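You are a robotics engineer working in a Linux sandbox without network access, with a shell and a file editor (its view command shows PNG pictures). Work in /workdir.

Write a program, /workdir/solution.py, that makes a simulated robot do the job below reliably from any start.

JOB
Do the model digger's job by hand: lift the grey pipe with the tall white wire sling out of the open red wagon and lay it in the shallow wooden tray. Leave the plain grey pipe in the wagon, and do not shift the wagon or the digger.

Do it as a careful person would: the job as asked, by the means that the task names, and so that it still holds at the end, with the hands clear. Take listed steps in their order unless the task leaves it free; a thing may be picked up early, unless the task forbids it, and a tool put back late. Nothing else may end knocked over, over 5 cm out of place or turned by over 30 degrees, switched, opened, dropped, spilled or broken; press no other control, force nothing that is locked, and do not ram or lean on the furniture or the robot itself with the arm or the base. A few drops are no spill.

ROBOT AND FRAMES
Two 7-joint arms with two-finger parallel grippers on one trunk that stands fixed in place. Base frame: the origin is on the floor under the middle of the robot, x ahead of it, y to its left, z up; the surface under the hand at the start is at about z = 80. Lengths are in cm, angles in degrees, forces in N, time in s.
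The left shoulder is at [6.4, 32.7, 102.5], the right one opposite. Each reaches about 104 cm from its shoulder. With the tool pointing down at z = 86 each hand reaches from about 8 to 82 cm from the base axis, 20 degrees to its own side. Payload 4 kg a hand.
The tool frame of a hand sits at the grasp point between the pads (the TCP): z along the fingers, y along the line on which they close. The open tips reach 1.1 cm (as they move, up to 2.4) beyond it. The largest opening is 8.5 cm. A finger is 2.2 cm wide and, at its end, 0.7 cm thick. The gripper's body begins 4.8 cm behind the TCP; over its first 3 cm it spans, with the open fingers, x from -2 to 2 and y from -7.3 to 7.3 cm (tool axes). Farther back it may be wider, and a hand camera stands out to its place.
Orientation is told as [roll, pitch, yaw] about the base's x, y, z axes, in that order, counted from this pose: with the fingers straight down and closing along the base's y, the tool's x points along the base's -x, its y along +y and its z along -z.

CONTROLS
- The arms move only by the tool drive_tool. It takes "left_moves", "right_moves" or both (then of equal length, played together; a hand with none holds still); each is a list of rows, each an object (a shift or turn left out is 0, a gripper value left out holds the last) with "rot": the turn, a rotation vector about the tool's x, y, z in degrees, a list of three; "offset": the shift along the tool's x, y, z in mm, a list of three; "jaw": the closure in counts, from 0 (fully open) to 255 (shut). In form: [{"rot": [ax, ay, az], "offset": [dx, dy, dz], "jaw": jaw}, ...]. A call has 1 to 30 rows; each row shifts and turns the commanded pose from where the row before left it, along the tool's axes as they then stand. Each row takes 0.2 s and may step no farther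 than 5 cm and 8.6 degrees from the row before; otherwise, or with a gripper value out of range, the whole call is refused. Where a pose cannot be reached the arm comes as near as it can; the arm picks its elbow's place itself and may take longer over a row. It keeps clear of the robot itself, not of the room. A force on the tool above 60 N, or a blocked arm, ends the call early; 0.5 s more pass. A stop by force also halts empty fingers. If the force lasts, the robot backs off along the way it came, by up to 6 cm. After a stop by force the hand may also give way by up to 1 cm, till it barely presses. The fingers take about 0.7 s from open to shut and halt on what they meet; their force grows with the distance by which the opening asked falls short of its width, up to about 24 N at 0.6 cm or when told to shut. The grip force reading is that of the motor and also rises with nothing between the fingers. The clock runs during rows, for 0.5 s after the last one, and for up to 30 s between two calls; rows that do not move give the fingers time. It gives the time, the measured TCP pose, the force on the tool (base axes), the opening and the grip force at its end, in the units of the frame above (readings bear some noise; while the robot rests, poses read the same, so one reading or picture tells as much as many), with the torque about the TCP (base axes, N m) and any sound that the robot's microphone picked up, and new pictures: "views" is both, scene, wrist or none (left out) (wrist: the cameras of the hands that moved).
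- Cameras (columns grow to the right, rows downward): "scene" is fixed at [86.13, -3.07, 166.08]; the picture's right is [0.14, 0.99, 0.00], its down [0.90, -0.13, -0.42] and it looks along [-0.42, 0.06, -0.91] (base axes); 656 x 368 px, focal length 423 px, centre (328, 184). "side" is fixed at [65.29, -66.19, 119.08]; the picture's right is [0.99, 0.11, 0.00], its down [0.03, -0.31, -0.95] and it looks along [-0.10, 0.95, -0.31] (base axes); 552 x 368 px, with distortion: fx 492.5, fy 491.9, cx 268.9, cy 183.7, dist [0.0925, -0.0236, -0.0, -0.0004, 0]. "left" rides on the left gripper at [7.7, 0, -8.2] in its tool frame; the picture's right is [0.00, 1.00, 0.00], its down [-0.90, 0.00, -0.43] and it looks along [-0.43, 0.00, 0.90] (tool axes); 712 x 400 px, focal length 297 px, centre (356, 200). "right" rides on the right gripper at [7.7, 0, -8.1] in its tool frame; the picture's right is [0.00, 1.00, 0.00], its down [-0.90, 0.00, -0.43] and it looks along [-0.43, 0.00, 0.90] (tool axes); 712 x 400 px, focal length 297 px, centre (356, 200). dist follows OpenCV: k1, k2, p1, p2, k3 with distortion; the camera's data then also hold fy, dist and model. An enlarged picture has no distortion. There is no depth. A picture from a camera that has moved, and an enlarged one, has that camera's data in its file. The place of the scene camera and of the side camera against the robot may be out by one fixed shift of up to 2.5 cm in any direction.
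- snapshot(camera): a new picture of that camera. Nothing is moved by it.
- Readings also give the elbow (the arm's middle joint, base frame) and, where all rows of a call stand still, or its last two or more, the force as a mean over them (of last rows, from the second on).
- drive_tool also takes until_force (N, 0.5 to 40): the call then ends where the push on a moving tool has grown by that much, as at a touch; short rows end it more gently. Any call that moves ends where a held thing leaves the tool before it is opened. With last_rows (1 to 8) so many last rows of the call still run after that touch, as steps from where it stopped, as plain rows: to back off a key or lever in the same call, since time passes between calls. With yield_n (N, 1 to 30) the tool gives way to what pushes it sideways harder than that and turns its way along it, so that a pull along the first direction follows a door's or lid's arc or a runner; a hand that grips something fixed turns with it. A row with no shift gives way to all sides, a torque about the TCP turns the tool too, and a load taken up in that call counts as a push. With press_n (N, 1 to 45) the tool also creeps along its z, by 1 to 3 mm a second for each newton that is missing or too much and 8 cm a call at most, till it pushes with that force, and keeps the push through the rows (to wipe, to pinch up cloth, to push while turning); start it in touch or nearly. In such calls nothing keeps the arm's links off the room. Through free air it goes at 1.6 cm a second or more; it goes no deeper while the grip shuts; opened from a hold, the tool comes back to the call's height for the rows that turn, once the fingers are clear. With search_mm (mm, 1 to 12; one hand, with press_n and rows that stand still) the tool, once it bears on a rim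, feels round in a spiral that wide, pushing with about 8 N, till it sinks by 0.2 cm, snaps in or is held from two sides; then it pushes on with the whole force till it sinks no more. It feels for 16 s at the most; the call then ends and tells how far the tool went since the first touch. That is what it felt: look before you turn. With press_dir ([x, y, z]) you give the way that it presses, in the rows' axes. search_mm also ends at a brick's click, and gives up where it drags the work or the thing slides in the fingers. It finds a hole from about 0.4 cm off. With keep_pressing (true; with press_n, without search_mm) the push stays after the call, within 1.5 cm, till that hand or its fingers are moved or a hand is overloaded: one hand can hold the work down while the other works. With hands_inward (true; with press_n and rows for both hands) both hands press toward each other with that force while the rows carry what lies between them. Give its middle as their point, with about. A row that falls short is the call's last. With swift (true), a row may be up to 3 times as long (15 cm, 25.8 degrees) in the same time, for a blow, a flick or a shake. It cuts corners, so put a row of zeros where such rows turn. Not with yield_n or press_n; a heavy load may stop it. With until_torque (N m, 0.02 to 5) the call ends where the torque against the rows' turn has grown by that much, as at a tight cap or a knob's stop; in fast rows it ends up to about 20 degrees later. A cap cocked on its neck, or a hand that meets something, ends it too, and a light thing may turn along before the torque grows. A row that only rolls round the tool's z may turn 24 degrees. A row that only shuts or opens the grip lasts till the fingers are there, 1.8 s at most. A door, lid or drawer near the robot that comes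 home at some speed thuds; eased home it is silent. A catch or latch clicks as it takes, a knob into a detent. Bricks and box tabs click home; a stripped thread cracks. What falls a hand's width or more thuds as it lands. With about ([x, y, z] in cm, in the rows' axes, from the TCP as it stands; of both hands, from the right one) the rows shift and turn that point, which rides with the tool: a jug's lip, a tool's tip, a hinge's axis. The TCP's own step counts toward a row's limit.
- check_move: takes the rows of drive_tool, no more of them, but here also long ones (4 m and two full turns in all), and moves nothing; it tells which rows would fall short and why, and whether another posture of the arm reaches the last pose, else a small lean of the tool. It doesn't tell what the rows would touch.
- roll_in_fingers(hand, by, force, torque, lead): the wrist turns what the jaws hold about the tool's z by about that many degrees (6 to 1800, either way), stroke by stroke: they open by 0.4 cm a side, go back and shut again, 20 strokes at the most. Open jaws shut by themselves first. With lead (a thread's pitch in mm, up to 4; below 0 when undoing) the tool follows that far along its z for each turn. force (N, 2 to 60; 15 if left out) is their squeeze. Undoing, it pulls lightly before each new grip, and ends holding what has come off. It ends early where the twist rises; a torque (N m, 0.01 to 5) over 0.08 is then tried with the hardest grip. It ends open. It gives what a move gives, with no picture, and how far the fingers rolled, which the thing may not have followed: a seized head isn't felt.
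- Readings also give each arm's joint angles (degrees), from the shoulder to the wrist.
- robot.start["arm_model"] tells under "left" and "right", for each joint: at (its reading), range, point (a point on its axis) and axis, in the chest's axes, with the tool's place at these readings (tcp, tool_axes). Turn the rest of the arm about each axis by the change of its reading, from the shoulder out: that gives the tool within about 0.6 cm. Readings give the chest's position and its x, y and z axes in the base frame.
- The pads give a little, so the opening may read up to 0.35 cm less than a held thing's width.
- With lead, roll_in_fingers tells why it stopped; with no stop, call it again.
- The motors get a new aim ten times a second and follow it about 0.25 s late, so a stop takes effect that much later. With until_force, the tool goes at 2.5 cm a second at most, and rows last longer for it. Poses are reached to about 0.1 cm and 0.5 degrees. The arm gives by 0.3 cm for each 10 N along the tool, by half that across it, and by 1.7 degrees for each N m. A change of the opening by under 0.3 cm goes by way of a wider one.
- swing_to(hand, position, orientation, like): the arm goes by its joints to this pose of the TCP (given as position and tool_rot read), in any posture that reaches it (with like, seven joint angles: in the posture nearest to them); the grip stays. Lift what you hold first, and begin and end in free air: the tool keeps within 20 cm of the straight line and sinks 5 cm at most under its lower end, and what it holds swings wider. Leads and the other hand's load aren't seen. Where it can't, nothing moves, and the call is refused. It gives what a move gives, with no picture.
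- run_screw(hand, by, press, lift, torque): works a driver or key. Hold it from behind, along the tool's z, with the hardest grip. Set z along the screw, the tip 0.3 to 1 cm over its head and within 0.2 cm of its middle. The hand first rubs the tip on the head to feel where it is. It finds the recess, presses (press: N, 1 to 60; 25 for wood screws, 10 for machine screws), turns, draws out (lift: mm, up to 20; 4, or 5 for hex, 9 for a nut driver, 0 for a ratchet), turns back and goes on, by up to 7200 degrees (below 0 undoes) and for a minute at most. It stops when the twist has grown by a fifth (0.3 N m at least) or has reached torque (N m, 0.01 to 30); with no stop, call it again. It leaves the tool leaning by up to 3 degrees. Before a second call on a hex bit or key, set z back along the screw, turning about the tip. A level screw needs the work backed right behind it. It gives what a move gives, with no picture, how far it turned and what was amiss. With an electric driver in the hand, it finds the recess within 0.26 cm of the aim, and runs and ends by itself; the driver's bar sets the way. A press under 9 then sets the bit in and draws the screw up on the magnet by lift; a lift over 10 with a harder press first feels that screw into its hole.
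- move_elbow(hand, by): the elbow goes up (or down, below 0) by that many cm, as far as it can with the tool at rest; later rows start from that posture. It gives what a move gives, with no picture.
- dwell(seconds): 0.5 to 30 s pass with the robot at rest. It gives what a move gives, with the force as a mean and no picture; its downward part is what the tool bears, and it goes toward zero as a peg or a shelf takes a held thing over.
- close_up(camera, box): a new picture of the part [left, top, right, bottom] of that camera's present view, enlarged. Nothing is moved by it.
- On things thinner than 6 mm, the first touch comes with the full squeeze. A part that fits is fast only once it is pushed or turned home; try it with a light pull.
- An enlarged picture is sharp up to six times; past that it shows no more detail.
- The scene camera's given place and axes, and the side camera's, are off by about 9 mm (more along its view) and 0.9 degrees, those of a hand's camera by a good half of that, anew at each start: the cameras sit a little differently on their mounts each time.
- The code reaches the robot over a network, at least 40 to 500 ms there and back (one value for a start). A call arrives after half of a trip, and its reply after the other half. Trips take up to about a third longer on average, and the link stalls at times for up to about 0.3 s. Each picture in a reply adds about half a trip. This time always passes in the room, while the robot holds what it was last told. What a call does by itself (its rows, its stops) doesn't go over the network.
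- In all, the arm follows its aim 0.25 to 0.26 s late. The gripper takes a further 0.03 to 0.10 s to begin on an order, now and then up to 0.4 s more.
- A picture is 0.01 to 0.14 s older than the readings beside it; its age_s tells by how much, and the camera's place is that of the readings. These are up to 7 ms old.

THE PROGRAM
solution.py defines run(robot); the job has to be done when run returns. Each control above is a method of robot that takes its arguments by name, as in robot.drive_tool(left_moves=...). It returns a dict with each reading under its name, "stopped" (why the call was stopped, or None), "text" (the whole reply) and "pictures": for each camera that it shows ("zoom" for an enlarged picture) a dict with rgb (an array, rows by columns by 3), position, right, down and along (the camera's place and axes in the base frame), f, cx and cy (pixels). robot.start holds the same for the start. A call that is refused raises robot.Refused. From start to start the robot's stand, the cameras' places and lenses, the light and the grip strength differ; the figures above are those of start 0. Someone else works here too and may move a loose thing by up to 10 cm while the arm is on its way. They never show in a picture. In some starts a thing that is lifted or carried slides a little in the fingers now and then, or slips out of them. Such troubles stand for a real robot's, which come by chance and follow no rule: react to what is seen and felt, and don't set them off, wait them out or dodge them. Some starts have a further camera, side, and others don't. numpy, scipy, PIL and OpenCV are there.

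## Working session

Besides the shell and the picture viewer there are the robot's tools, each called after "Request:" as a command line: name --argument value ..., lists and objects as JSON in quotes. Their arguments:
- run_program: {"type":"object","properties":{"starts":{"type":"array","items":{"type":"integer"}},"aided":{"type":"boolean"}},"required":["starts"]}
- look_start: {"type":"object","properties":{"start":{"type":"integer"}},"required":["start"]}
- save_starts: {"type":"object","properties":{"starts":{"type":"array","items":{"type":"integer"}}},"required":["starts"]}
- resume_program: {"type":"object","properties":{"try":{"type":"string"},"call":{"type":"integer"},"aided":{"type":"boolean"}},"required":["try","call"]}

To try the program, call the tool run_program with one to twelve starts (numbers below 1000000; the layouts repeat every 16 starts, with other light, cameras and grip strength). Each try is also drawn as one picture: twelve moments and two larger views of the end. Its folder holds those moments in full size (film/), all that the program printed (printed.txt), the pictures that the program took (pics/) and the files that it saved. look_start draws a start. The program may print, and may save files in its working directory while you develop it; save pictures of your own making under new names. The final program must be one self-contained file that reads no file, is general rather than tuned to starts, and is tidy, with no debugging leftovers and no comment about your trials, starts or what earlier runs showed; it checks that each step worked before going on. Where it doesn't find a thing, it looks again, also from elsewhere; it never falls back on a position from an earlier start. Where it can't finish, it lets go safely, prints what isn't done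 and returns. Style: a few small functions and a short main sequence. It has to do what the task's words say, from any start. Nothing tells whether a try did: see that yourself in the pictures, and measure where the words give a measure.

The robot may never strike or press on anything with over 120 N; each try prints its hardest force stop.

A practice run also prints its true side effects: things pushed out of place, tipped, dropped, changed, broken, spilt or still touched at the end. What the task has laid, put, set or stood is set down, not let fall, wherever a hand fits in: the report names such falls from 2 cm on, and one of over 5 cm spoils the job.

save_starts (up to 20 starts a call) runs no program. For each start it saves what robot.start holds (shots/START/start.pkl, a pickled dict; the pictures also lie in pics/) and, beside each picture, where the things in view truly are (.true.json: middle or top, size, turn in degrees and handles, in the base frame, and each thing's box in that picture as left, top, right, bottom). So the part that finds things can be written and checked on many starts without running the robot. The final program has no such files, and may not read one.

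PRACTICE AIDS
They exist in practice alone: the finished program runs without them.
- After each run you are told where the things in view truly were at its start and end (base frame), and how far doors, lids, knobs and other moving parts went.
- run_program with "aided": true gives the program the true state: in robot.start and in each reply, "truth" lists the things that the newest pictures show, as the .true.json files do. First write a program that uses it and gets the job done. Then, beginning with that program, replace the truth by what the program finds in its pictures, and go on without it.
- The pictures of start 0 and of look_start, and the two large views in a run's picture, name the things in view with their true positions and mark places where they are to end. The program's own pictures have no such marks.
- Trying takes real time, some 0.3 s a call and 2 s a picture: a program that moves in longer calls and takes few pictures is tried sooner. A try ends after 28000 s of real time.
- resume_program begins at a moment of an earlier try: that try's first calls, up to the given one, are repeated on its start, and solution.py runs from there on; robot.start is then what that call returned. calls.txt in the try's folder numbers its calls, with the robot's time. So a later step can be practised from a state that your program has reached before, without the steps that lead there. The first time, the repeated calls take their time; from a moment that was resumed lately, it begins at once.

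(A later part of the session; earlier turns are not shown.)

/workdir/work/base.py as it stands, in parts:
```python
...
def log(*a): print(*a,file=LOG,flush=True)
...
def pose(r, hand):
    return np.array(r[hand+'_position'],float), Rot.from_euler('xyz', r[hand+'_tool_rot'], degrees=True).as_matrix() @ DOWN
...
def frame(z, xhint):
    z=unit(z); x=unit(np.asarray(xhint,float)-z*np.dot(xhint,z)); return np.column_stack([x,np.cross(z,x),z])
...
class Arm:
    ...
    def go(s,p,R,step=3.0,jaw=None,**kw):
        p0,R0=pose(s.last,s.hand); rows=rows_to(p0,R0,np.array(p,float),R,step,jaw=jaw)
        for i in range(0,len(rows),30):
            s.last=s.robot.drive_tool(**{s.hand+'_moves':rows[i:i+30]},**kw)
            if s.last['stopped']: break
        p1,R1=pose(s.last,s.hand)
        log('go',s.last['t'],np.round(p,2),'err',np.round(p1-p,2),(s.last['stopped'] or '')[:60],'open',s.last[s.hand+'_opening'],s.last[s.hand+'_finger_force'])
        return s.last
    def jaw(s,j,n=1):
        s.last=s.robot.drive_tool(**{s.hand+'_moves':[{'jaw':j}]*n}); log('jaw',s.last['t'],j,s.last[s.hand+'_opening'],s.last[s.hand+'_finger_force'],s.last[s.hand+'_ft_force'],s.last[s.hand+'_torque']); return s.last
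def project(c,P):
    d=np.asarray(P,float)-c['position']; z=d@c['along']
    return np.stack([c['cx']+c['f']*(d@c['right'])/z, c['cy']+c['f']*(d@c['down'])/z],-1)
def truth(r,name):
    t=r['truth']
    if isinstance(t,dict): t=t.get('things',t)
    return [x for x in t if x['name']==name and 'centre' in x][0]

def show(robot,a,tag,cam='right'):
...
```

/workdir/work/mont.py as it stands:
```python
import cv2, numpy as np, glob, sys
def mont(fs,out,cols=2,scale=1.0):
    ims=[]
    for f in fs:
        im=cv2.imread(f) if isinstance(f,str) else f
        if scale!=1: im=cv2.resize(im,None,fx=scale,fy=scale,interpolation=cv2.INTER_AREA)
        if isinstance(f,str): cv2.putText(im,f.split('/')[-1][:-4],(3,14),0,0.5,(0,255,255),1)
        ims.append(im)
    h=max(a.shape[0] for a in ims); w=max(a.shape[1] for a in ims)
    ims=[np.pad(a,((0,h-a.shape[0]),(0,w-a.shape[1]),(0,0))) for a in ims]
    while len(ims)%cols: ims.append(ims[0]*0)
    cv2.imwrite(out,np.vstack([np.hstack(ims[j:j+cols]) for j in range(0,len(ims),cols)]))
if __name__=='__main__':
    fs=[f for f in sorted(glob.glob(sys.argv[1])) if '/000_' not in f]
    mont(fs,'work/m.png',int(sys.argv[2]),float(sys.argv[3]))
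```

View /workdir/work/m.png

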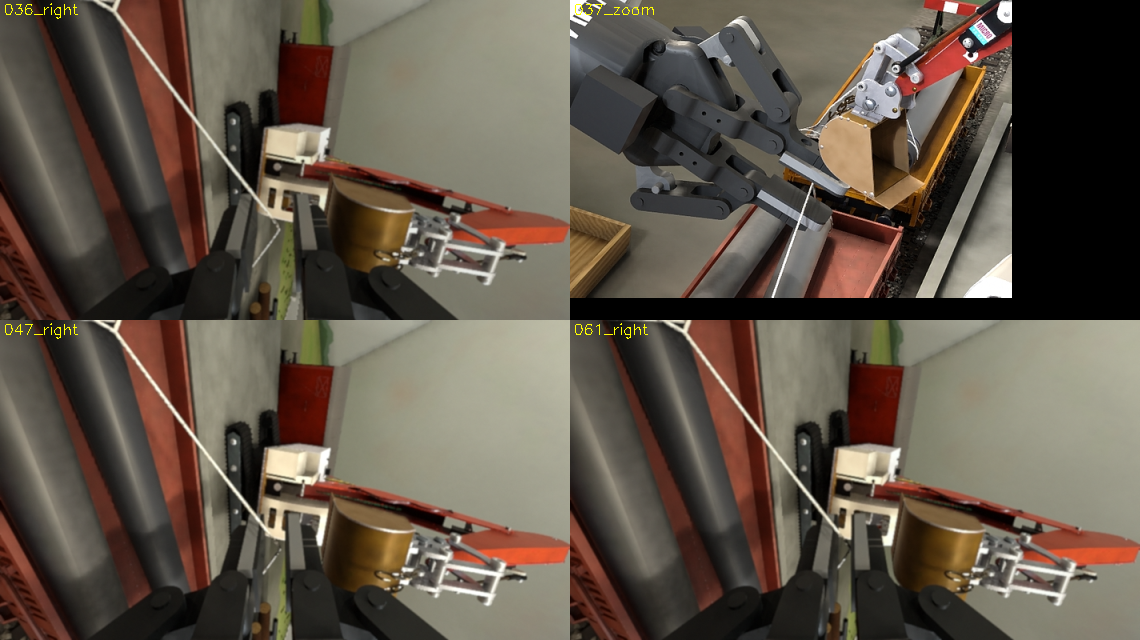

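```bash
cd /workdir
cat > work/exp3.py <<'EOF'
def leg(t,depth,along=2.6,tt=58):
    c=np.array(t['centre']); ya=np.radians(t['yaw']+180); e=np.array([np.cos(ya),np.sin(ya),0]); up=np.array([0,0,1.]); f=np.cross(e,up)
    sl=np.radians(26.8); d=np.cos(sl)*e+np.sin(sl)*up; n=np.sin(sl)*e-np.cos(sl)*up
    tt=np.radians(tt); z=np.cos(tt)*n+np.sin(tt)*f
    apex=np.array([c[0],c[1],t['foot_top_z'][1]-0.05])+1.8*e
    return apex-along*d-depth*z, frame(z,d)
def pipe(robot):
    return truth(robot.snapshot(camera='right'),'pipe with the wire sling')
def fmt(t,t0,dz=0): return '%s yaw%+.0f tilt%d'%(np.round(np.array(t['centre'])-t0['centre']-[0,0,dz],1),t['yaw']-t0['yaw'],t['tilt'])
def run(robot):
    t=truth(robot.start,'pipe with the wire sling'); c=np.array(t['centre'])
    T=np.array(truth(robot.start,'pipe tray')['centre'])
    a=Arm(robot,'right')
    g,R=leg(t,1.4); z=R[:,2]
    a.go(g-16*z+[0,0,3],R,jaw=200); a.go(g-6*z,R); a.go(g,R,step=1.0); a.go(g,R,step=1.0)
    a.jaw(238); a.jaw(252)
    a.go(g+[0.3,0,1.2],R,step=0.4); a.go(g+[-0.5,0,3.2],R,step=0.5)
    show(robot,a,'lifted')
    sh=T-c; sh[2]=0
    a.go(g+sh+[0,0,3.2],R,step=1.5); a.go(g+sh+[0,0,-4.0],R,step=1.0); a.go(g+sh+[0,0,-5.3],R,step=0.2,until_force=2.0)
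    a.jaw(200)
    for depth in [1.4,-0.45,0.5,1.0,1.4,-0.45,0.5,1.0,1.4,-0.45,0.5,1.0]:
        p,R=pose(a.last,'right'); a.go(p-4*R[:,2],R,step=1.0)
        t0=pipe(robot); g,R=leg(t0,depth)
        a.go(g-4*R[:,2],R); a.go(g,R,step=1.0); a.go(g,R,step=1.0)
        a.jaw(238); a.jaw(252); o1=a.last['right_opening']
        a.go(g+[0,0,1.5],R,step=0.5); a.last=robot.dwell(seconds=6); o2=a.last['right_opening']
        t1=pipe(robot)
        a.go(g+[0,0,-0.6],R,step=0.3,until_force=2.0); a.jaw(200)
        t2=pipe(robot)
        log('RES',depth,o1,o2,'held',fmt(t1,t0,1.5),'after',fmt(t2,t0))
    p,R=pose(a.last,'right'); a.go(p-6*R[:,2],R,step=1.0)
    robot.snapshot(camera='left')
EOF
cat work/base.py work/exp3.py > solution.py
```

```text
(no output)
```

Request:
run_program --starts '[7,2]' --aided true

```text
start 7: the program ran to its end; ended at 302 s after 171 calls; force stops 0; side effects: bucket was pushed out of place; picture: runs/007_start7/film.png
truly, at the start (base frame, cm): pipe with the wire sling middle [83.9, 2.7, 89.2], turned -90.0 degrees; pipe tray top [66.0, 0.0, 80.3], turned -90.0 degrees; pipe tray middle [66.0, 0.0, 81.0], turned -90.0 degrees; tied bundle of pipes middle [82.7, 33.3, 87.2], turned -90.0 degrees; yellow wagon middle [84.4, 32.8, 84.0], turned -90.0 degrees; yellow wagon coupling loop middle [84.4, 18.1, 83.3], turned to -0.0 degrees (shut 0.0, open 50.0); yellow wagon second wheelset middle [84.4, 26.5, 82.3], turned to -0.0 degrees (shut 0.0, open 360.0); yellow wagon first wheelset middle [84.4, 21.2, 82.3], turned to -0.0 degrees (shut 0.0, open 360.0); lifting hook middle [85.8, 4.3, 98.3], turned to -0.0 degrees (shut 0.0, open 70.0); pipe with the small wire loop middle [86.3, 34.5, 87.1], turned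 -90.0 degrees; grey pipe middle [81.5, 2.9, 86.3], turned -90.0 degrees; red wagon fourth wheelset middle [84.4, 13.8, 82.3], turned to 0.0 degrees (shut 0.0, open 360.0); red wagon coupling loop middle [84.4, -12.2, 83.3], turned to -0.0 degrees (shut 0.0, open 50.0); bucket link middle [87.0, 4.0, 101.2], turned to 0.0 degrees (shut 0.0, open 80.0); brown digger bucket middle [88.1, 3.7, 96.9], turned -117.0 degrees; digger coupler middle [87.7, 3.9, 99.6], turned to -0.0 degrees (shut 0.0, open 22.0)
truly, at the end (base frame, cm): pipe with the wire sling middle [86.6, 2.5, 89.2], turned -94.0 degrees; pipe tray top [66.0, 0.0, 80.3], turned -90.0 degrees; brown digger bucket middle [86.5, 4.3, 99.1], turned -117.0 degrees; lifting hook middle [84.6, 4.7, 100.9], turned to -0.0 degrees (shut 0.0, open 70.0); digger coupler middle [86.7, 4.3, 101.8], turned to -5.8 degrees (shut 0.0, open 22.0); grey pipe middle [81.7, 4.4, 86.3], turned -90.0 degrees; bucket link middle [86.4, 4.3, 103.4], turned to 1.4 degrees (shut 0.0, open 80.0); bucket rocker middle [87.7, 4.0, 103.8], turned to -3.5 degrees (shut 0.0, open 80.0); red wagon middle [84.5, 4.0, 84.0], turned -90.0 degrees; servo push rod middle [90.1, 1.9, 105.5], turned to 3.5 degrees (shut 0.0, open 80.0); red wagon first wheelset middle [84.5, -7.6, 82.3], turned to -62.2 degrees (shut 0.0, open 360.0); digger stick middle [92.4, 2.7, 105.9], turned to 15.1 degrees (shut 0.0, open 28.0); red wagon third wheelset middle [84.4, 10.1, 82.3], turned to -63.1 degrees (shut 0.0, open 360.0); servo horn middle [92.7, 1.3, 106.6], turned to -4.0 degrees (shut 0.0, open 80.0); digger boom middle [97.0, 1.6, 99.1], turned to 22.0 degrees (shut 0.0, open 24.0); red wagon coupling loop middle [84.5, -10.7, 83.3], turned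 to -0.0 degrees (shut 0.0, open 50.0)
truly, parts that move: yellow wagon coupling loop turns from 0 (shut) to 50 (open) degrees: -0 at the start, -0 to -0 on the way, -0 at the end; yellow wagon second wheelset turns from 0 (shut) to 360 (open) degrees: -0 at the start, -0 to -0 on the way, -0 at the end; yellow wagon first wheelset turns from 0 (shut) to 360 (open) degrees: -0 at the start, -0 to -0 on the way, -0 at the end; lifting hook turns from 0 (shut) to 70 (open) degrees: -0 at the start, -0 to -0 on the way, -0 at the end; red wagon fourth wheelset turns from 0 (shut) to 360 (open) degrees: 0 at the start, -49.6 to 0 on the way, -49.6 at the end; red wagon coupling loop turns from 0 (shut) to 50 (open) degrees: -0 at the start, -0 to -0 on the way, -0 at the end; bucket link turns from 0 (shut) to 80 (open) degrees: 0 at the start, 0 to 1.4 on the way, 1.4 at the end; digger coupler turns from 0 (shut) to 22 (open) degrees: -0 at the start, -5.8 to -0 on the way, -5.8 at the end

start 2: the program ran to its end; ended at 254 s after 171 calls; force stops 0; side effects: none; picture: runs/007_start2/film.png
truly, at the start (base frame, cm): pipe with the wire sling middle [78.9, 2.7, 89.2], turned -90.0 degrees; pipe tray top [61.0, 0.0, 80.3], turned -90.0 degrees; pipe tray middle [61.0, 0.0, 81.0], turned -90.0 degrees; bucket link middle [82.0, 4.0, 101.2], turned to 0.0 degrees (shut 0.0, open 80.0); grey pipe middle [76.5, 2.9, 86.3], turned -90.0 degrees; bucket rocker middle [83.2, 3.7, 101.9], turned to -0.0 degrees (shut 0.0, open 80.0); red wagon coupling loop middle [79.4, -12.2, 83.3], turned to -0.0 degrees (shut 0.0, open 50.0); digger coupler middle [82.7, 3.9, 99.6], turned to -0.0 degrees (shut 0.0, open 22.0); brown digger bucket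 middle [83.1, 3.7, 96.9], turned -117.0 degrees; red wagon first wheelset middle [79.4, -9.1, 82.3], turned to 0.0 degrees (shut 0.0, open 360.0); servo push rod middle [85.1, 1.8, 104.3], turned to 0.0 degrees (shut 0.0, open 80.0); red wagon second wheelset middle [79.4, -3.8, 82.3], turned to 0.0 degrees (shut 0.0, open 360.0)
truly, at the end (base frame, cm): pipe with the wire sling middle [63.9, -1.5, 84.4], turned -92.0 degrees; pipe tray top [61.0, -0.2, 80.3], turned -90.0 degrees; pipe tray middle [61.0, -0.2, 81.0], turned -90.0 degrees; grey pipe middle [76.5, 3.0, 86.3], turned -90.0 degrees; red wagon second wheelset middle [79.4, -3.7, 82.3], turned to -3.6 degrees (shut 0.0, open 360.0); red wagon middle [79.4, 2.6, 84.0], turned -90.0 degrees; red wagon first wheelset middle [79.4, -9.0, 82.3], turned to -3.6 degrees (shut 0.0, open 360.0); red wagon coupling loop middle [79.4, -12.1, 83.3], turned to -0.0 degrees (shut 0.0, open 50.0); lifting hook middle [80.8, 4.3, 98.3], turned to -0.0 degrees (shut 0.0, open 70.0); red wagon third wheelset middle [79.4, 8.7, 82.3], turned to -3.6 degrees (shut 0.0, open 360.0); brown digger bucket middle [83.1, 3.7, 96.9], turned -117.0 degrees; digger coupler middle [82.7, 3.9, 99.6], turned to -0.0 degrees (shut 0.0, open 22.0); bucket link middle [82.0, 4.0, 101.2], turned to 0.0 degrees (shut 0.0, open 80.0); bucket rocker middle [83.2, 3.7, 101.9], turned to -0.0 degrees (shut 0.0, open 80.0); red wagon fourth wheelset middle [79.4, 13.9, 82.3], turned to -3.6 degrees (shut 0.0, open 360.0); servo push rod middle [85.0, 1.8, 104.2], turned to 0.0 degrees (shut 0.0, open 80.0)
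truly, parts that move: bucket link turns from 0 (shut) to 80 (open) degrees: 0 at the start, 0 to 0 on the way, 0 at the end; bucket rocker turns from 0 (shut) to 80 (open) degrees: -0 at the start, -0 to -0 on the way, -0 at the end; red wagon coupling loop turns from 0 (shut) to 50 (open) degrees: -0 at the start, -0 to -0 on the way, -0 at the end; digger coupler turns from 0 (shut) to 22 (open) degrees: -0 at the start, -0 to -0 on the way, -0 at the end; red wagon first wheelset turns from 0 (shut) to 360 (open) degrees: 0 at the start, -3.6 to 0 on the way, -3.6 at the end; servo push rod turns from 0 (shut) to 80 (open) degrees: 0 at the start, 0 to 0 on the way, 0 at the end; red wagon second wheelset turns from 0 (shut) to 360 (open) degrees: 0 at the start, -3.6 to 0 on the way, -3.6 at the end; servo horn turns from 0 (shut) to 80 (open) degrees: -0 at the start, -0 to -0 on the way, -0 at the end
```

```bash
cd /workdir; for d in $(ls -d runs/007_*); do echo $d; grep -e lifted -e 'held thing' $d/log.txt | cut -c1-130;  grep RES $d/log.txt | sort -s -k2,2n; done
```

```text
runs/007_start2
    lifted [([1.1, 1.0, -3.5], [78.4, 2.9, 92.4], -91.0, 2), ([76.5, 3.0, 86.3], -90.0, 0), ([79.4, 2.6, 84.0], -90.0, 0)]
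go 192.7 [62.01 -1.96 87.34] err [ 0.07 -0.05  2.02] stopped in row 1 (right hand): the held thing left the tool; open 0.01 28.4
RES -0.45 0.04 0.04 held [ 0.1  0.  -0.1] yaw-1 tilt1 after [0. 0. 0.] yaw+0 tilt0
RES -0.45 0.06 0.08 held [ 1.4 -0.3 -1.1] yaw+1 tilt3 after [ 1.6 -0.4  0. ] yaw+3 tilt0
RES -0.45 0.05 0.05 held [ 0.   0.  -0.1] yaw-1 tilt2 after [ 0.  -0.1  0. ] yaw-1 tilt0
RES 0.5 0.09 0.09 held [-0.1  0.  -0.1] yaw-1 tilt1 after [ 0.  -0.2  0. ] yaw+0 tilt0
RES 0.5 0.09 0.09 held [-0.1  0.2  0. ] yaw-1 tilt2 after [ 0.1 -0.1  0. ] yaw+0 tilt0
RES 0.5 0.1 0.1 held [0.  0.1 0. ] yaw-1 tilt1 after [-0.1  0.   0. ] yaw+0 tilt0
RES 1.0 0.11 0.11 held [ 0.   0.1 -0.1] yaw-2 tilt1 after [ 0.2 -0.1  0. ] yaw-2 tilt0
RES 1.0 0.09 0.09 held [-0.2  0.1  0. ] yaw-1 tilt2 after [-0.1 -0.1  0. ] yaw+0 tilt0
RES 1.0 0.08 0.08 held [0.  0.1 0. ] yaw+0 tilt1 after [ 0.  -0.1  0. ] yaw+1 tilt0
RES 1.4 0.1 0.1 held [ 0.1  0.  -0.2] yaw-1 tilt1 after [ 0.1 -0.2  0. ] yaw-1 tilt0
RES 1.4 0.09 0.09 held [-0.1  0.1 -0.1] yaw-1 tilt1 after [0.1 0.  0. ] yaw+0 tilt0
RES 1.4 0.08 0.01 held [ 0.8 -0.2 -1.5] yaw-2 tilt0 after [ 0.8 -0.2  0. ] yaw-2 tilt0
runs/007_start7
go 15.5 [82.21  1.84 95.84] err [ 0.86  0.08 -1.96] stopped in row 1 (right hand): the held thing left the tool; open 0.01 31.3
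    lifted [([1.5, 0.7, -4.7], [84.6, 2.6, 89.2], -92.0, 4), ([81.4, 3.0, 86.3], -90.0, 0), ([84.4, 2.6, 84.0], -90.0, 0)]
go 90.7 [84.92  1.6  91.61] err [0.1  0.03 2.03] stopped in row 1 (right hand): the held thing left the tool; open 0.0 31.0
go 207.5 [86.35  2.44 91.85] err [-0.03  0.05  1.51] stopped in row 4 (right hand): the held thing left the tool; open 0.02 31.3
RES -0.45 0.03 0.12 held [ 1.5 -0.4 -1.5] yaw-2 tilt7 after [ 1.  -0.4  0. ] yaw-2 tilt0
RES -0.45 0.02 0.02 held [-0.2  0.1  0. ] yaw+4 tilt4 after [0.  0.1 0. ] yaw+4 tilt0
RES -0.45 0.04 0.07 held [ 1.1 -0.7 -1.5] yaw-1 tilt7 after [ 0.6 -0.6  0. ] yaw-1 tilt0
RES 0.5 0.0 0.0 held [ 1.3  1.3 -1.5] yaw+0 tilt0 after [1.2 1.5 0. ] yaw+0 tilt0
RES 0.5 0.06 0.11 held [ 0.8 -0.7 -1.3] yaw-3 tilt7 after [ 0.2 -0.7  0. ] yaw-3 tilt0
RES 0.5 0.07 0.07 held [-0.1  0.   0. ] yaw-2 tilt1 after [-0.2  0.   0. ] yaw-1 tilt0
RES 1.0 0.08 0.08 held [-0.1 -0.1 -0.1] yaw-2 tilt1 after [-0.2  0.   0. ] yaw-1 tilt0
RES 1.0 0.02 0.02 held [ 0.7  0.5 -0.2] yaw-1 tilt2 after [1.2 0.7 1.8] yaw-2 tilt2
RES 1.0 0.08 0.08 held [-0.2  0.1 -0.1] yaw-1 tilt2 after [ 0.  -0.1  0. ] yaw+0 tilt0
RES 1.4 0.1 0.1 held [ 0.   0.1 -0.2] yaw-2 tilt2 after [0.1 0.  0. ] yaw-1 tilt0
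RES 1.4 0.0 0.0 held [ 0.   0.  -0.1] yaw+4 tilt8 after [0.6 0.1 0. ] yaw+5 tilt0
RES 1.4 0.08 0.08 held [-0.1  0.1 -0.1] yaw-2 tilt1 after [-0.1 -0.1  0. ] yaw-1 tilt0
```

```bash
cd /workdir
cat > work/exp4.py <<'EOF'
def apexg(t,depth=1.1,tt=80,low=0.25):
    c=np.array(t['centre']); ya=np.radians(t['yaw']+180); e=np.array([np.cos(ya),np.sin(ya),0]); up=np.array([0,0,1.]); f=np.cross(e,up)
    sl=np.radians(0); d=np.cos(sl)*e+np.sin(sl)*up; n=np.sin(sl)*e-np.cos(sl)*up
    tt=np.radians(tt); z=np.cos(tt)*n+np.sin(tt)*f
    apex=np.array([c[0],c[1],t['foot_top_z'][1]-0.05])+1.8*e
    return apex+low*n-depth*z-0.18*e, frame(z,d)
def pipe(robot):
    return truth(robot.snapshot(camera='right'),'pipe with the wire sling')
def fmt(t,t0,dz=0): return '%s yaw%+.0f tilt%d'%(np.round(np.array(t['centre'])-t0['centre']-[0,0,dz],1),t['yaw']-t0['yaw'],t['tilt'])
def run(robot):
    t=truth(robot.start,'pipe with the wire sling'); c=np.array(t['centre'])
    T=np.array(truth(robot.start,'pipe tray')['centre'])
    a=Arm(robot,'right')
    g,R=apexg(t); z=R[:,2]
    a.go(g-16*z+[0,0,6],R,jaw=190); a.go(g-5*z,R); a.go(g,R,step=1.0); a.go(g,R,step=1.0)
    log(a.last['right_joint angles'])
    show(robot,a,'at')
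    a.jaw(222); a.jaw(239)
    show(robot,a,'shut')
    a.go(g+[0.25,0,0.6],R,step=0.3); a.go(g+[0.2,0,1.5],R,step=0.4)
    show(robot,a,'up'); robot.close_up(camera='side',box=[380,130,552,260])
    a.go(g+[-0.4,0,2.4],R,step=0.4); a.go(g+[-2,0,3.2],R,step=0.6)
    show(robot,a,'lifted')
    sh=T-c; sh[2]=0
    a.go(g+sh+[0,0,3.2],R,step=1.5); a.go(g+sh+[0,0,-4.0],R,step=1.0); a.go(g+sh+[0,0,-5.3],R,step=0.2,until_force=2.0)
    log(a.last['right_joint angles'])
    show(robot,a,'down'); robot.close_up(camera='side',box=[100,130,400,350])
    a.jaw(190)
    for j in [237,240,243,247,237,240,243,247]:
        p,R=pose(a.last,'right'); a.go(p-4*R[:,2],R,step=1.0)
        t0=pipe(robot); g,R=apexg(t0)
        if t0['centre'][0]>72: break
        a.go(g-4*R[:,2],R); a.go(g,R,step=1.0); a.go(g,R,step=1.0)
        a.jaw(222); a.jaw(j); o1=a.last['right_opening'],a.last['right_finger_force']
        a.go(g+[0,0,1.5],R,step=0.5); a.last=robot.dwell(seconds=6); o2=a.last['right_opening'],a.last['right_finger_force'],a.last['right_mean force'][2]
        t1=pipe(robot)
        a.go(g+[0,0,-0.6],R,step=0.3,until_force=2.0); a.jaw(190)
        t2=pipe(robot)
        log('RES',j,o1,o2,'held',fmt(t1,t0,1.5),'after',fmt(t2,t0))
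    p,R=pose(a.last,'right'); a.go(p-6*R[:,2],R,step=1.0)
EOF
cat work/base.py work/exp4.py > solution.py
```

```text
(no output)
```

Request:
run_program --starts '[7,2]' --aided true

```text
start 7: the program ran to its end; ended at 221 s after 126 calls; force stops 0; side effects: pipe tray tipped; pipe tray was pushed out of place; slung pipe is still touched; picture: runs/008_start7/film.png
truly, at the start (base frame, cm): pipe with the wire sling middle [83.9, 2.7, 89.2], turned -90.0 degrees; pipe tray top [66.0, 0.0, 80.3], turned -90.0 degrees; pipe tray middle [66.0, 0.0, 81.0], turned -90.0 degrees; tied bundle of pipes middle [82.7, 33.3, 87.2], turned -90.0 degrees; yellow wagon middle [84.4, 32.8, 84.0], turned -90.0 degrees; yellow wagon coupling loop middle [84.4, 18.1, 83.3], turned to -0.0 degrees (shut 0.0, open 50.0); yellow wagon second wheelset middle [84.4, 26.5, 82.3], turned to -0.0 degrees (shut 0.0, open 360.0); yellow wagon first wheelset middle [84.4, 21.2, 82.3], turned to -0.0 degrees (shut 0.0, open 360.0); lifting hook middle [85.8, 4.3, 98.3], turned to -0.0 degrees (shut 0.0, open 70.0); pipe with the small wire loop middle [86.3, 34.5, 87.1], turned -90.0 degrees; grey pipe middle [81.5, 2.9, 86.3], turned -90.0 degrees; red wagon fourth wheelset middle [84.4, 13.8, 82.3], turned to 0.0 degrees (shut 0.0, open 360.0); red wagon coupling loop middle [84.4, -12.2, 83.3], turned to -0.0 degrees (shut 0.0, open 50.0); bucket link middle [87.0, 4.0, 101.2], turned to 0.0 degrees (shut 0.0, open 80.0); brown digger bucket middle [88.1, 3.7, 96.9], turned -117.0 degrees; digger coupler middle [87.7, 3.9, 99.6], turned to -0.0 degrees (shut 0.0, open 22.0)
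truly, at the end (base frame, cm): pipe with the wire sling middle [23.5, -3.9, 84.6], turned -70.0 degrees; pipe tray top [36.5, -2.4, 1.6], turned -85.0 degrees; tied bundle of pipes middle [82.7, 33.3, 87.2], turned -90.0 degrees; yellow wagon middle [84.4, 32.8, 84.0], turned -90.0 degrees; yellow wagon coupling loop middle [84.4, 18.1, 83.3], turned to -0.0 degrees (shut 0.0, open 50.0); yellow wagon second wheelset middle [84.4, 26.5, 82.3], turned to -0.0 degrees (shut 0.0, open 360.0); yellow wagon first wheelset middle [84.4, 21.2, 82.3], turned to -0.0 degrees (shut 0.0, open 360.0); lifting hook middle [85.8, 4.3, 98.3], turned to -0.0 degrees (shut 0.0, open 70.0); pipe with the small wire loop middle [86.3, 34.5, 87.1], turned -90.0 degrees; red wagon fourth wheelset middle [84.4, 13.6, 82.3], turned to 6.1 degrees (shut 0.0, open 360.0); grey pipe middle [81.5, 2.8, 86.3], turned -90.0 degrees; bucket link middle [87.0, 4.0, 101.2], turned to 0.0 degrees (shut 0.0, open 80.0); brown digger bucket middle [88.1, 3.7, 96.9], turned -117.0 degrees; digger coupler middle [87.7, 3.9, 99.6], turned to -0.0 degrees (shut 0.0, open 22.0); yellow wagon third wheelset middle [84.4, 38.9, 82.3], turned to -0.0 degrees (shut 0.0, open 360.0); bucket rocker middle [88.2, 3.7, 101.9], turned to -0.0 degrees (shut 0.0, open 80.0)
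truly, parts that move: yellow wagon coupling loop turns from 0 (shut) to 50 (open) degrees: -0 at the start, -0 to -0 on the way, -0 at the end; yellow wagon second wheelset turns from 0 (shut) to 360 (open) degrees: -0 at the start, -0 to -0 on the way, -0 at the end; yellow wagon first wheelset turns from 0 (shut) to 360 (open) degrees: -0 at the start, -0 to -0 on the way, -0 at the end; lifting hook turns from 0 (shut) to 70 (open) degrees: -0 at the start, -0 to -0 on the way, -0 at the end; red wagon fourth wheelset turns from 0 (shut) to 360 (open) degrees: 0 at the start, -4.3 to 6.1 on the way, 6.1 at the end; red wagon coupling loop turns from 0 (shut) to 50 (open) degrees: -0 at the start, -0 to -0 on the way, -0 at the end; bucket link turns from 0 (shut) to 80 (open) degrees: 0 at the start, 0 to 0 on the way, 0 at the end; digger coupler turns from 0 (shut) to 22 (open) degrees: -0 at the start, -0 to -0 on the way, -0 at the end

start 2: the program ran to its end; ended at 184 s after 126 calls; force stops 0; side effects: pipe tray tipped; pipe tray was pushed out of place; slung pipe is still touched; picture: runs/008_start2/film.png
truly, at the start (base frame, cm): pipe with the wire sling middle [78.9, 2.7, 89.2], turned -90.0 degrees; pipe tray top [61.0, 0.0, 80.3], turned -90.0 degrees; pipe tray middle [61.0, 0.0, 81.0], turned -90.0 degrees; bucket link middle [82.0, 4.0, 101.2], turned to 0.0 degrees (shut 0.0, open 80.0); grey pipe middle [76.5, 2.9, 86.3], turned -90.0 degrees; bucket rocker middle [83.2, 3.7, 101.9], turned to -0.0 degrees (shut 0.0, open 80.0); red wagon coupling loop middle [79.4, -12.2, 83.3], turned to -0.0 degrees (shut 0.0, open 50.0); digger coupler middle [82.7, 3.9, 99.6], turned to -0.0 degrees (shut 0.0, open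 22.0); brown digger bucket middle [83.1, 3.7, 96.9], turned -117.0 degrees; red wagon first wheelset middle [79.4, -9.1, 82.3], turned to 0.0 degrees (shut 0.0, open 360.0); servo push rod middle [85.1, 1.8, 104.3], turned to 0.0 degrees (shut 0.0, open 80.0); red wagon second wheelset middle [79.4, -3.8, 82.3], turned to 0.0 degrees (shut 0.0, open 360.0)
truly, at the end (base frame, cm): pipe with the wire sling middle [24.0, -7.5, 84.4], turned -73.0 degrees; pipe tray top [33.8, -8.1, 1.6], turned -122.0 degrees; bucket link middle [82.0, 4.0, 101.2], turned to 0.0 degrees (shut 0.0, open 80.0); bucket rocker middle [83.2, 3.7, 101.9], turned to -0.0 degrees (shut 0.0, open 80.0); digger coupler middle [82.7, 3.9, 99.6], turned to -0.0 degrees (shut 0.0, open 22.0); brown digger bucket middle [83.1, 3.7, 96.9], turned -117.0 degrees; grey pipe middle [76.5, 2.8, 86.3], turned -90.0 degrees; servo push rod middle [85.0, 1.8, 104.2], turned to 0.0 degrees (shut 0.0, open 80.0)
truly, parts that move: bucket link turns from 0 (shut) to 80 (open) degrees: 0 at the start, 0 to 0 on the way, 0 at the end; bucket rocker turns from 0 (shut) to 80 (open) degrees: -0 at the start, -0 to -0 on the way, -0 at the end; red wagon coupling loop turns from 0 (shut) to 50 (open) degrees: -0 at the start, -0 to -0 on the way, -0 at the end; digger coupler turns from 0 (shut) to 22 (open) degrees: -0 at the start, -0 to -0 on the way, -0 at the end; red wagon first wheelset turns from 0 (shut) to 360 (open) degrees: 0 at the start, 0 to 7 on the way, 7 at the end; servo push rod turns from 0 (shut) to 80 (open) degrees: 0 at the start, 0 to 0 on the way, 0 at the end; red wagon second wheelset turns from 0 (shut) to 360 (open) degrees: 0 at the start, 0 to 7 on the way, 7 at the end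; digger stick turns from 0 (shut) to 28 (open) degrees: -0 at the start, -0 to -0 on the way, -0 at the end
```

```bash
cd /workdir; for d in $(ls -d runs/008_*); do echo $d; grep -e '^   ' -e 'held thing' -e '^\[' $d/log.txt | cut -c1-120;  grep RES $d/log.txt | sort -s -k2,2n; done; python3 - <<'EOF'
import sys,glob; sys.path.insert(0,'work')
from mont import mont
g=[f for f in sorted(glob.glob('runs/008_start7/pics/*.png')) if '/000_' not in f]
mont([g[1],g[3],g[5],g[6]],'work/m.png',2,0.8)
EOF
```

```text
runs/008_start2
[47.3, 60.1, 9.4, 82.5, 123.0, 48.8, -64.1]
    at [([1.2, -1.7, -3.9], [78.9, 2.7, 89.2], -90.0, 0), ([76.5, 2.9, 86.3], -90.0, 0), ([79.4, 2.5, 84.0], -90.0, 0)]
    shut [([1.2, -1.6, -3.9], [79.0, 2.7, 89.3], -90.0, 1), ([76.5, 2.8, 86.3], -90.0, 0), ([79.4, 2.4, 84.0], -90.0, 0)
    up [([1.2, -1.6, -4.0], [79.2, 2.7, 90.8], -90.0, 2), ([76.5, 2.8, 86.3], -90.0, 0), ([79.4, 2.3, 84.0], -90.0, 0)]
    lifted [([1.2, -1.8, -3.9], [77.0, 2.5, 92.4], -89.0, 2), ([76.5, 2.8, 86.3], -90.0, 0), ([79.4, 2.3, 84.0], -90.0, 
[59.7, 58.0, 5.6, 110.9, 120.9, 70.0, -82.9]
    down [([1.3, -2.0, -4.1], [61.2, -0.4, 84.4], -90.0, 3), ([76.5, 2.8, 86.3], -90.0, 0), ([79.4, 2.3, 84.0], -90.0, 0
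RES 237 (0.65, 0.2) (0.65, 0.0, -0.2) held [-0.3 -0.1  0.3] yaw+6 tilt2 after [-0.2 -0.1  0. ] yaw+5 tilt0
RES 237 (0.57, 0.3) (0.57, 0.1, -0.23) held [-1.9 -0.6  0.5] yaw+2 tilt36 after [-2.  -0.5 -0.6] yaw+2 tilt36
RES 240 (0.47, 29.2) (0.47, 29.3, -0.26) held [ 0.1 -0.2  0.1] yaw+1 tilt2 after [0.1 0.  0. ] yaw+1 tilt3
RES 240 (0.48, 0.2) (0.48, 0.4, -0.22) held [-1.9 -0.5  0.7] yaw+2 tilt36 after [-2.1 -0.8 -0.8] yaw+2 tilt37
RES 243 (0.43, 31.9) (0.43, 31.4, -0.14) held [-1.3 -0.5  0.4] yaw+1 tilt25 after [-1.7 -0.4 -0.4] yaw+2 tilt30
RES 243 (0.36, 31.1) (0.28, 28.8, -0.25) held [-1.3 -0.1 -0.5] yaw+1 tilt39 after [-1.8 -0.2 -0.4] yaw+1 tilt39
RES 247 (0.44, 31.9) (0.44, 30.7, -0.27) held [-1.7 -0.5  0.7] yaw+2 tilt31 after [-2.  -0.4 -0.5] yaw+2 tilt36
RES 247 (0.22, 28.8) (0.22, 28.5, -0.03) held [-0.1  0.  -0.4] yaw+0 tilt40 after [-0.3  0.   0.1] yaw+0 tilt40
runs/008_start7
[69.6, 85.9, 77.5, 73.7, -9.5, -2.7, 17.5]
    at [([1.1, -1.6, -3.8], [83.9, 2.7, 89.2], -90.0, 0), ([81.5, 2.9, 86.3], -90.0, 0), ([84.4, 2.5, 84.0], -90.0, 0)]
    shut [([1.1, -1.7, -4.0], [83.9, 2.7, 89.2], -89.0, 1), ([81.5, 2.9, 86.3], -90.0, 0), ([84.4, 2.5, 84.0], -90.0, 0)
go 19.1 [83.02  4.32 94.59] err [0.04 0.04 0.05] stopped in row 3 (right hand): the held thing left the tool; open 0.58 
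    up [([1.1, -1.2, -4.3], [84.2, 3.2, 90.3], -90.0, 4), ([81.5, 3.0, 86.3], -90.0, 0), ([84.4, 2.6, 84.0], -90.0, 0)]
    lifted [([1.2, -1.2, -4.3], [82.0, 3.1, 91.9], -90.0, 4), ([81.4, 3.0, 86.3], -90.0, 0), ([84.4, 2.6, 84.0], -90.0, 
[92.9, 89.8, 76.2, 106.5, -15.2, -14.0, 14.1]
    down [([1.1, -1.3, -4.2], [66.0, 0.3, 84.4], -90.0, 1), ([81.5, 2.8, 86.3], -90.0, 0), ([84.4, 2.3, 84.0], -90.0, 0)
RES 237 (0.65, 0.3) (0.65, 0.0, -0.3) held [-1.7  0.2  0.4] yaw+2 tilt30 after [-2.   0.1 -0.5] yaw+3 tilt34
RES 237 (0.61, 0.1) (0.61, 0.2, -0.27) held [-2.1 -0.3  0.7] yaw+3 tilt38 after [-2.2 -0.2 -0.6] yaw+3 tilt38
RES 240 (0.43, 0.1) (0.43, 0.1, -0.35) held [-1.9  0.1  0.4] yaw+2 tilt34 after [-2.1  0.  -0.5] yaw+3 tilt37
RES 240 (0.45, 0.2) (0.45, 0.4, -0.19) held [-1.9 -0.3  0.9] yaw+3 tilt37 after [-2.2 -0.4 -0.5] yaw+3 tilt37
RES 243 (0.4, 0.0) (0.4, 0.6, -0.18) held [-2.   0.   0.5] yaw+2 tilt35 after [-2.2  0.  -0.4] yaw+3 tilt39
RES 243 (0.33, 0.2) (0.33, 1.0, -0.29) held [-1.5 -0.3 -0.2] yaw+2 tilt36 after [-1.6 -0.3  0.4] yaw+2 tilt36
RES 247 (0.24, 32.5) (0.24, 32.4, -0.25) held [-2.2 -0.3  0.8] yaw+3 tilt39 after [-2.3 -0.1 -0.8] yaw+3 tilt38
RES 247 (0.24, 32.7) (0.24, 32.9, -0.17) held [ 0.1 -0.1 -0.5] yaw+0 tilt36 after [ 0.  -0.1  0. ] yaw+0 tilt36
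```

View /workdir/work/m.png

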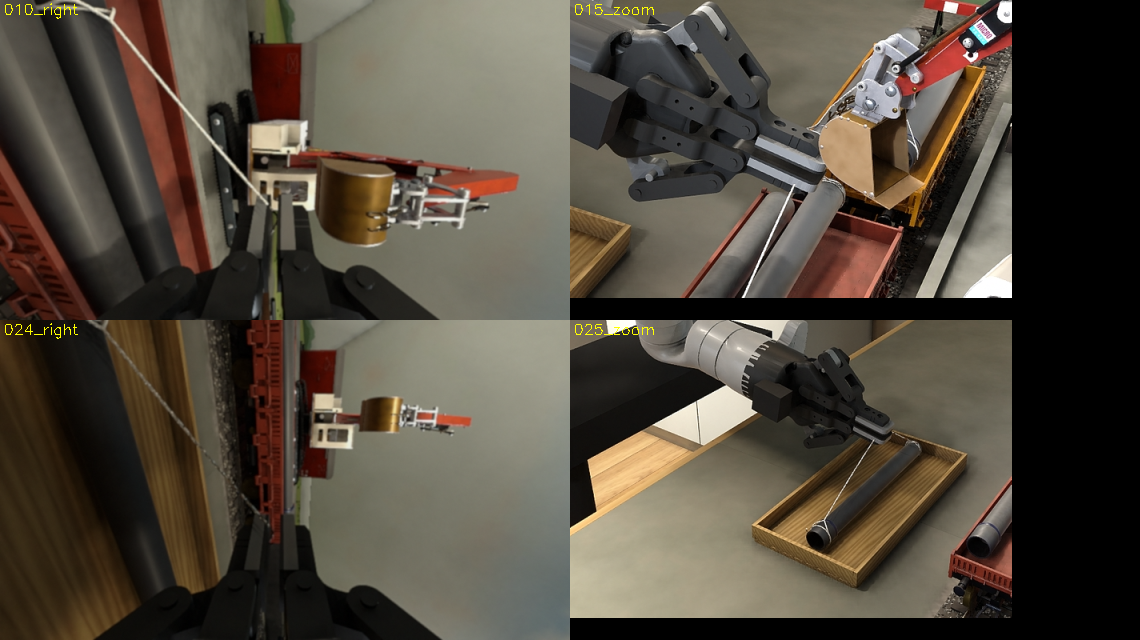

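```bash
cd /workdir
sed -n '/down/,/RES 240/p' runs/008_start7/log.txt | cut -c1-110 | head -22; python3 - <<'EOF'
import sys,glob; sys.path.insert(0,'work')
from mont import mont
g=[f for f in sorted(glob.glob('runs/008_start7/pics/*.png')) if '/000_' not in f]
h=[f for f in sorted(glob.glob('runs/008_start2/pics/*.png')) if '/000_' not in f]
mont(g[7:10]+h[7:10],'work/m.png',3,0.6)
EOF
```

```text
    down [([1.1, -1.3, -4.2], [66.0, 0.3, 84.4], -90.0, 1), ([81.5, 2.8, 86.3], -90.0, 0), ([84.4, 2.3, 84.0],
jaw 33.9 190 2.05 0.0 [0.1, -0.7, 7.3] [-0.02, 0.05, -0.09]
go 35.9 [60.97  1.64 89.78] err [-0.01  0.05 -0.4 ]  open 2.1 0.1
go 37.8 [56.55  1.83 89.19] err [-0.03 -0.01  0.02]  open 2.1 0.0
go 39.7 [60.49  1.9  88.49] err [ 0.07 -0.01 -0.02]  open 2.1 0.1
go 40.8 [60.49  1.9  88.49] err [-0.04 -0.03 -0.02]  open 2.1 0.0
jaw 42.1 222 1.13 0.0 [0.1, 0.7, -1.4] [0.02, 0.02, 0.0]
jaw 43.4 237 0.65 0.3 [0.4, 0.1, -0.7] [-0.03, 0.04, 0.0]
go 45.3 [60.49  1.9  89.99] err [ 0.05 -0.   -0.01]  open 0.65 0.3
go 55.1 [60.49  1.9  87.89] err [-0.02 -0.11 -0.04]  open 0.65 0.2
jaw 56.4 190 2.07 0.0 [1.1, 0.6, 3.8] [-0.18, -0.01, 0.03]
RES 237 (0.65, 0.3) (0.65, 0.0, -0.3) held [-1.7  0.2  0.4] yaw+2 tilt30 after [-2.   0.1 -0.5] yaw+3 tilt34
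go 58.7 [56.59  1.79 88.89] err [-0.11 -0.04 -0.28]  open 2.12 0.0
go 63.5 [50.5   1.65 88.99] err [0.14 0.09 0.09]  open 2.12 0.5
go 65.2 [54.43  1.86 88.29] err [-0.12  0.04  0.01]  open 2.12 0.1
go 66.3 [54.43  1.86 88.29] err [-0.02  0.01 -0.01]  open 2.12 0.1
jaw 67.7 222 1.09 0.2 [-0.5, -0.2, -0.7] [-0.03, -0.01, 0.03]
jaw 69.0 240 0.43 0.1 [-0.1, -0.2, -0.2] [-0.02, -0.01, -0.01]
go 70.7 [54.43  1.86 89.79] err [ 0.04  0.02 -0.04]  open 0.43 0.5
go 80.5 [54.43  1.86 87.69] err [-0.04 -0.03  0.06]  open 0.43 0.2
jaw 81.8 190 2.09 0.2 [0.8, 0.7, 3.6] [-0.14, -0.01, 0.01]
RES 240 (0.43, 0.1) (0.43, 0.1, -0.35) held [-1.9  0.1  0.4] yaw+2 tilt34 after [-2.1  0.  -0.5] yaw+3 tilt37
```

View /workdir/work/m.png

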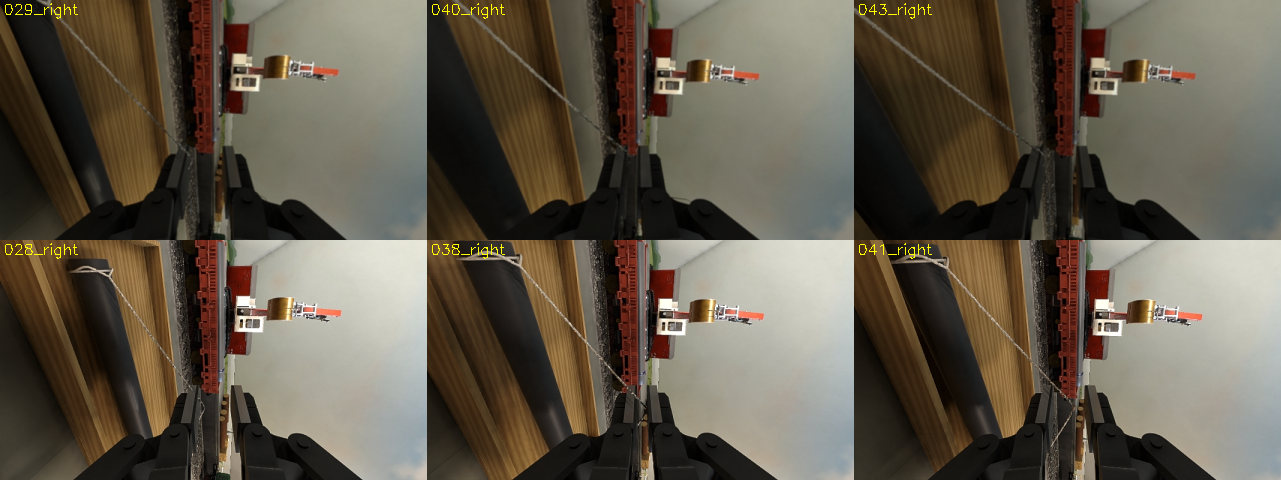

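```bash
cd /workdir; grep -A1 -e ' 222 ' runs/008_start2/log.txt | head -2 | cut -c1-80;  grep -A1 -e ' 222 ' runs/008_start7/log.txt | head -2 | cut -c1-80
cat > work/exp5.py <<'EOF'
def leg(t,depth=1.0,along=2.2,tt=83):
    c=np.array(t['centre']); ya=np.radians(t['yaw']+180); e=np.array([np.cos(ya),np.sin(ya),0]); up=np.array([0,0,1.]); f=np.cross(e,up)
    sl=np.radians(26.8); d=np.cos(sl)*e+np.sin(sl)*up; n=np.sin(sl)*e-np.cos(sl)*up
    tt=np.radians(tt); z=np.cos(tt)*n+np.sin(tt)*f
    apex=np.array([c[0],c[1],t['foot_top_z'][1]-0.05])+1.8*e
    return apex-along*d-depth*z, frame(z,d)
def run(robot):
    t=truth(robot.start,'pipe with the wire sling'); c=np.array(t['centre'])
    T=np.array(truth(robot.start,'pipe tray')['centre'])
    a=Arm(robot,'right'); side='side' in robot.start['pictures']
    def zoom(P,w=14):
        if side:
            cam=robot.start['pictures']['side']; u=project(cam,P); s=w*cam['f']/np.dot(P-cam['position'],cam['along'])/2
            if 0<u[0]<552 and 0<u[1]<368: robot.close_up(camera='side',box=[max(0,u[0]-1.5*s),max(0,u[1]-s),min(552,u[0]+1.5*s),min(368,u[1]+s)])
    g,R=leg(t); z=R[:,2]; up=R[:,1]*np.sign(R[2,1])
    a.go(g-16*z+[0,0,6],R,jaw=195); a.go(g-5*z+0.35*up,R)
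    r=show(robot,a,'pre'); t=truth(r,'pipe with the wire sling'); c=np.array(t['centre']); g,R=leg(t)
    a.go(g+0.35*up,R,step=1.0); a.go(g+0.35*up,R,step=1.0)
    log(a.last['right_joint angles'])
    show(robot,a,'at'); zoom(g+[2,0,1])
    g=g+0.35*up
    a.last=robot.drive_tool(right_moves=[{'jaw':j} for j in (204,213,222,231,241)]); log('shut',a.last['right_opening'],a.last['right_finger_force'])
    show(robot,a,'shut')
    a.go(g+[0.25,0,0.5],R,step=0.3); a.go(g+[0.2,0,1.4],R,step=0.4)
    show(robot,a,'up'); zoom(g+[2,0,1])
    a.go(g+[-0.4,0,2.3],R,step=0.4); a.go(g+[-2,0,3.1],R,step=0.6)
    show(robot,a,'lifted')
    sh=T-c; sh[2]=0
    a.go(g+sh+[0,0,3.1],R,step=1.5); show(robot,a,'over')
    a.go(g+sh+[0,0,-3.9],R,step=1.0)
    log(a.last['right_joint angles'])
    show(robot,a,'low'); zoom(g+sh+[-4,0,-6],24)
    a.last=robot.drive_tool(right_moves=[{'jaw':j} for j in (231,222,213,204,195)])
    a.go(g+sh+[0,0,-4.75]-0.25*up,R,step=0.2)
    show(robot,a,'down'); log(a.last['right_ft_force'])
    p,_=pose(a.last,'right'); a.go(p-4*z,R,step=0.7)
    show(robot,a,'end')
    a.go(p-8*z+[0,0,6],R)
    robot.snapshot(camera='scene')
EOF
cat work/base.py work/exp5.py > solution.py
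```

```text
jaw 11.8 222 1.07 0.1 [-1.1, -0.2, 0.1] [0.0, -0.01, 0.01]
jaw 13.1 239 0.43 27.6 [-0.1, -0.6, 1.4] [0.23, -0.01, 0.01]
jaw 13.1 222 1.09 0.1 [-0.4, -0.5, -1.1] [-0.03, -0.03, 0.02]
jaw 14.7 239 0.39 30.4 [0.2, -0.3, 1.2] [0.19, -0.01, 0.04]
```

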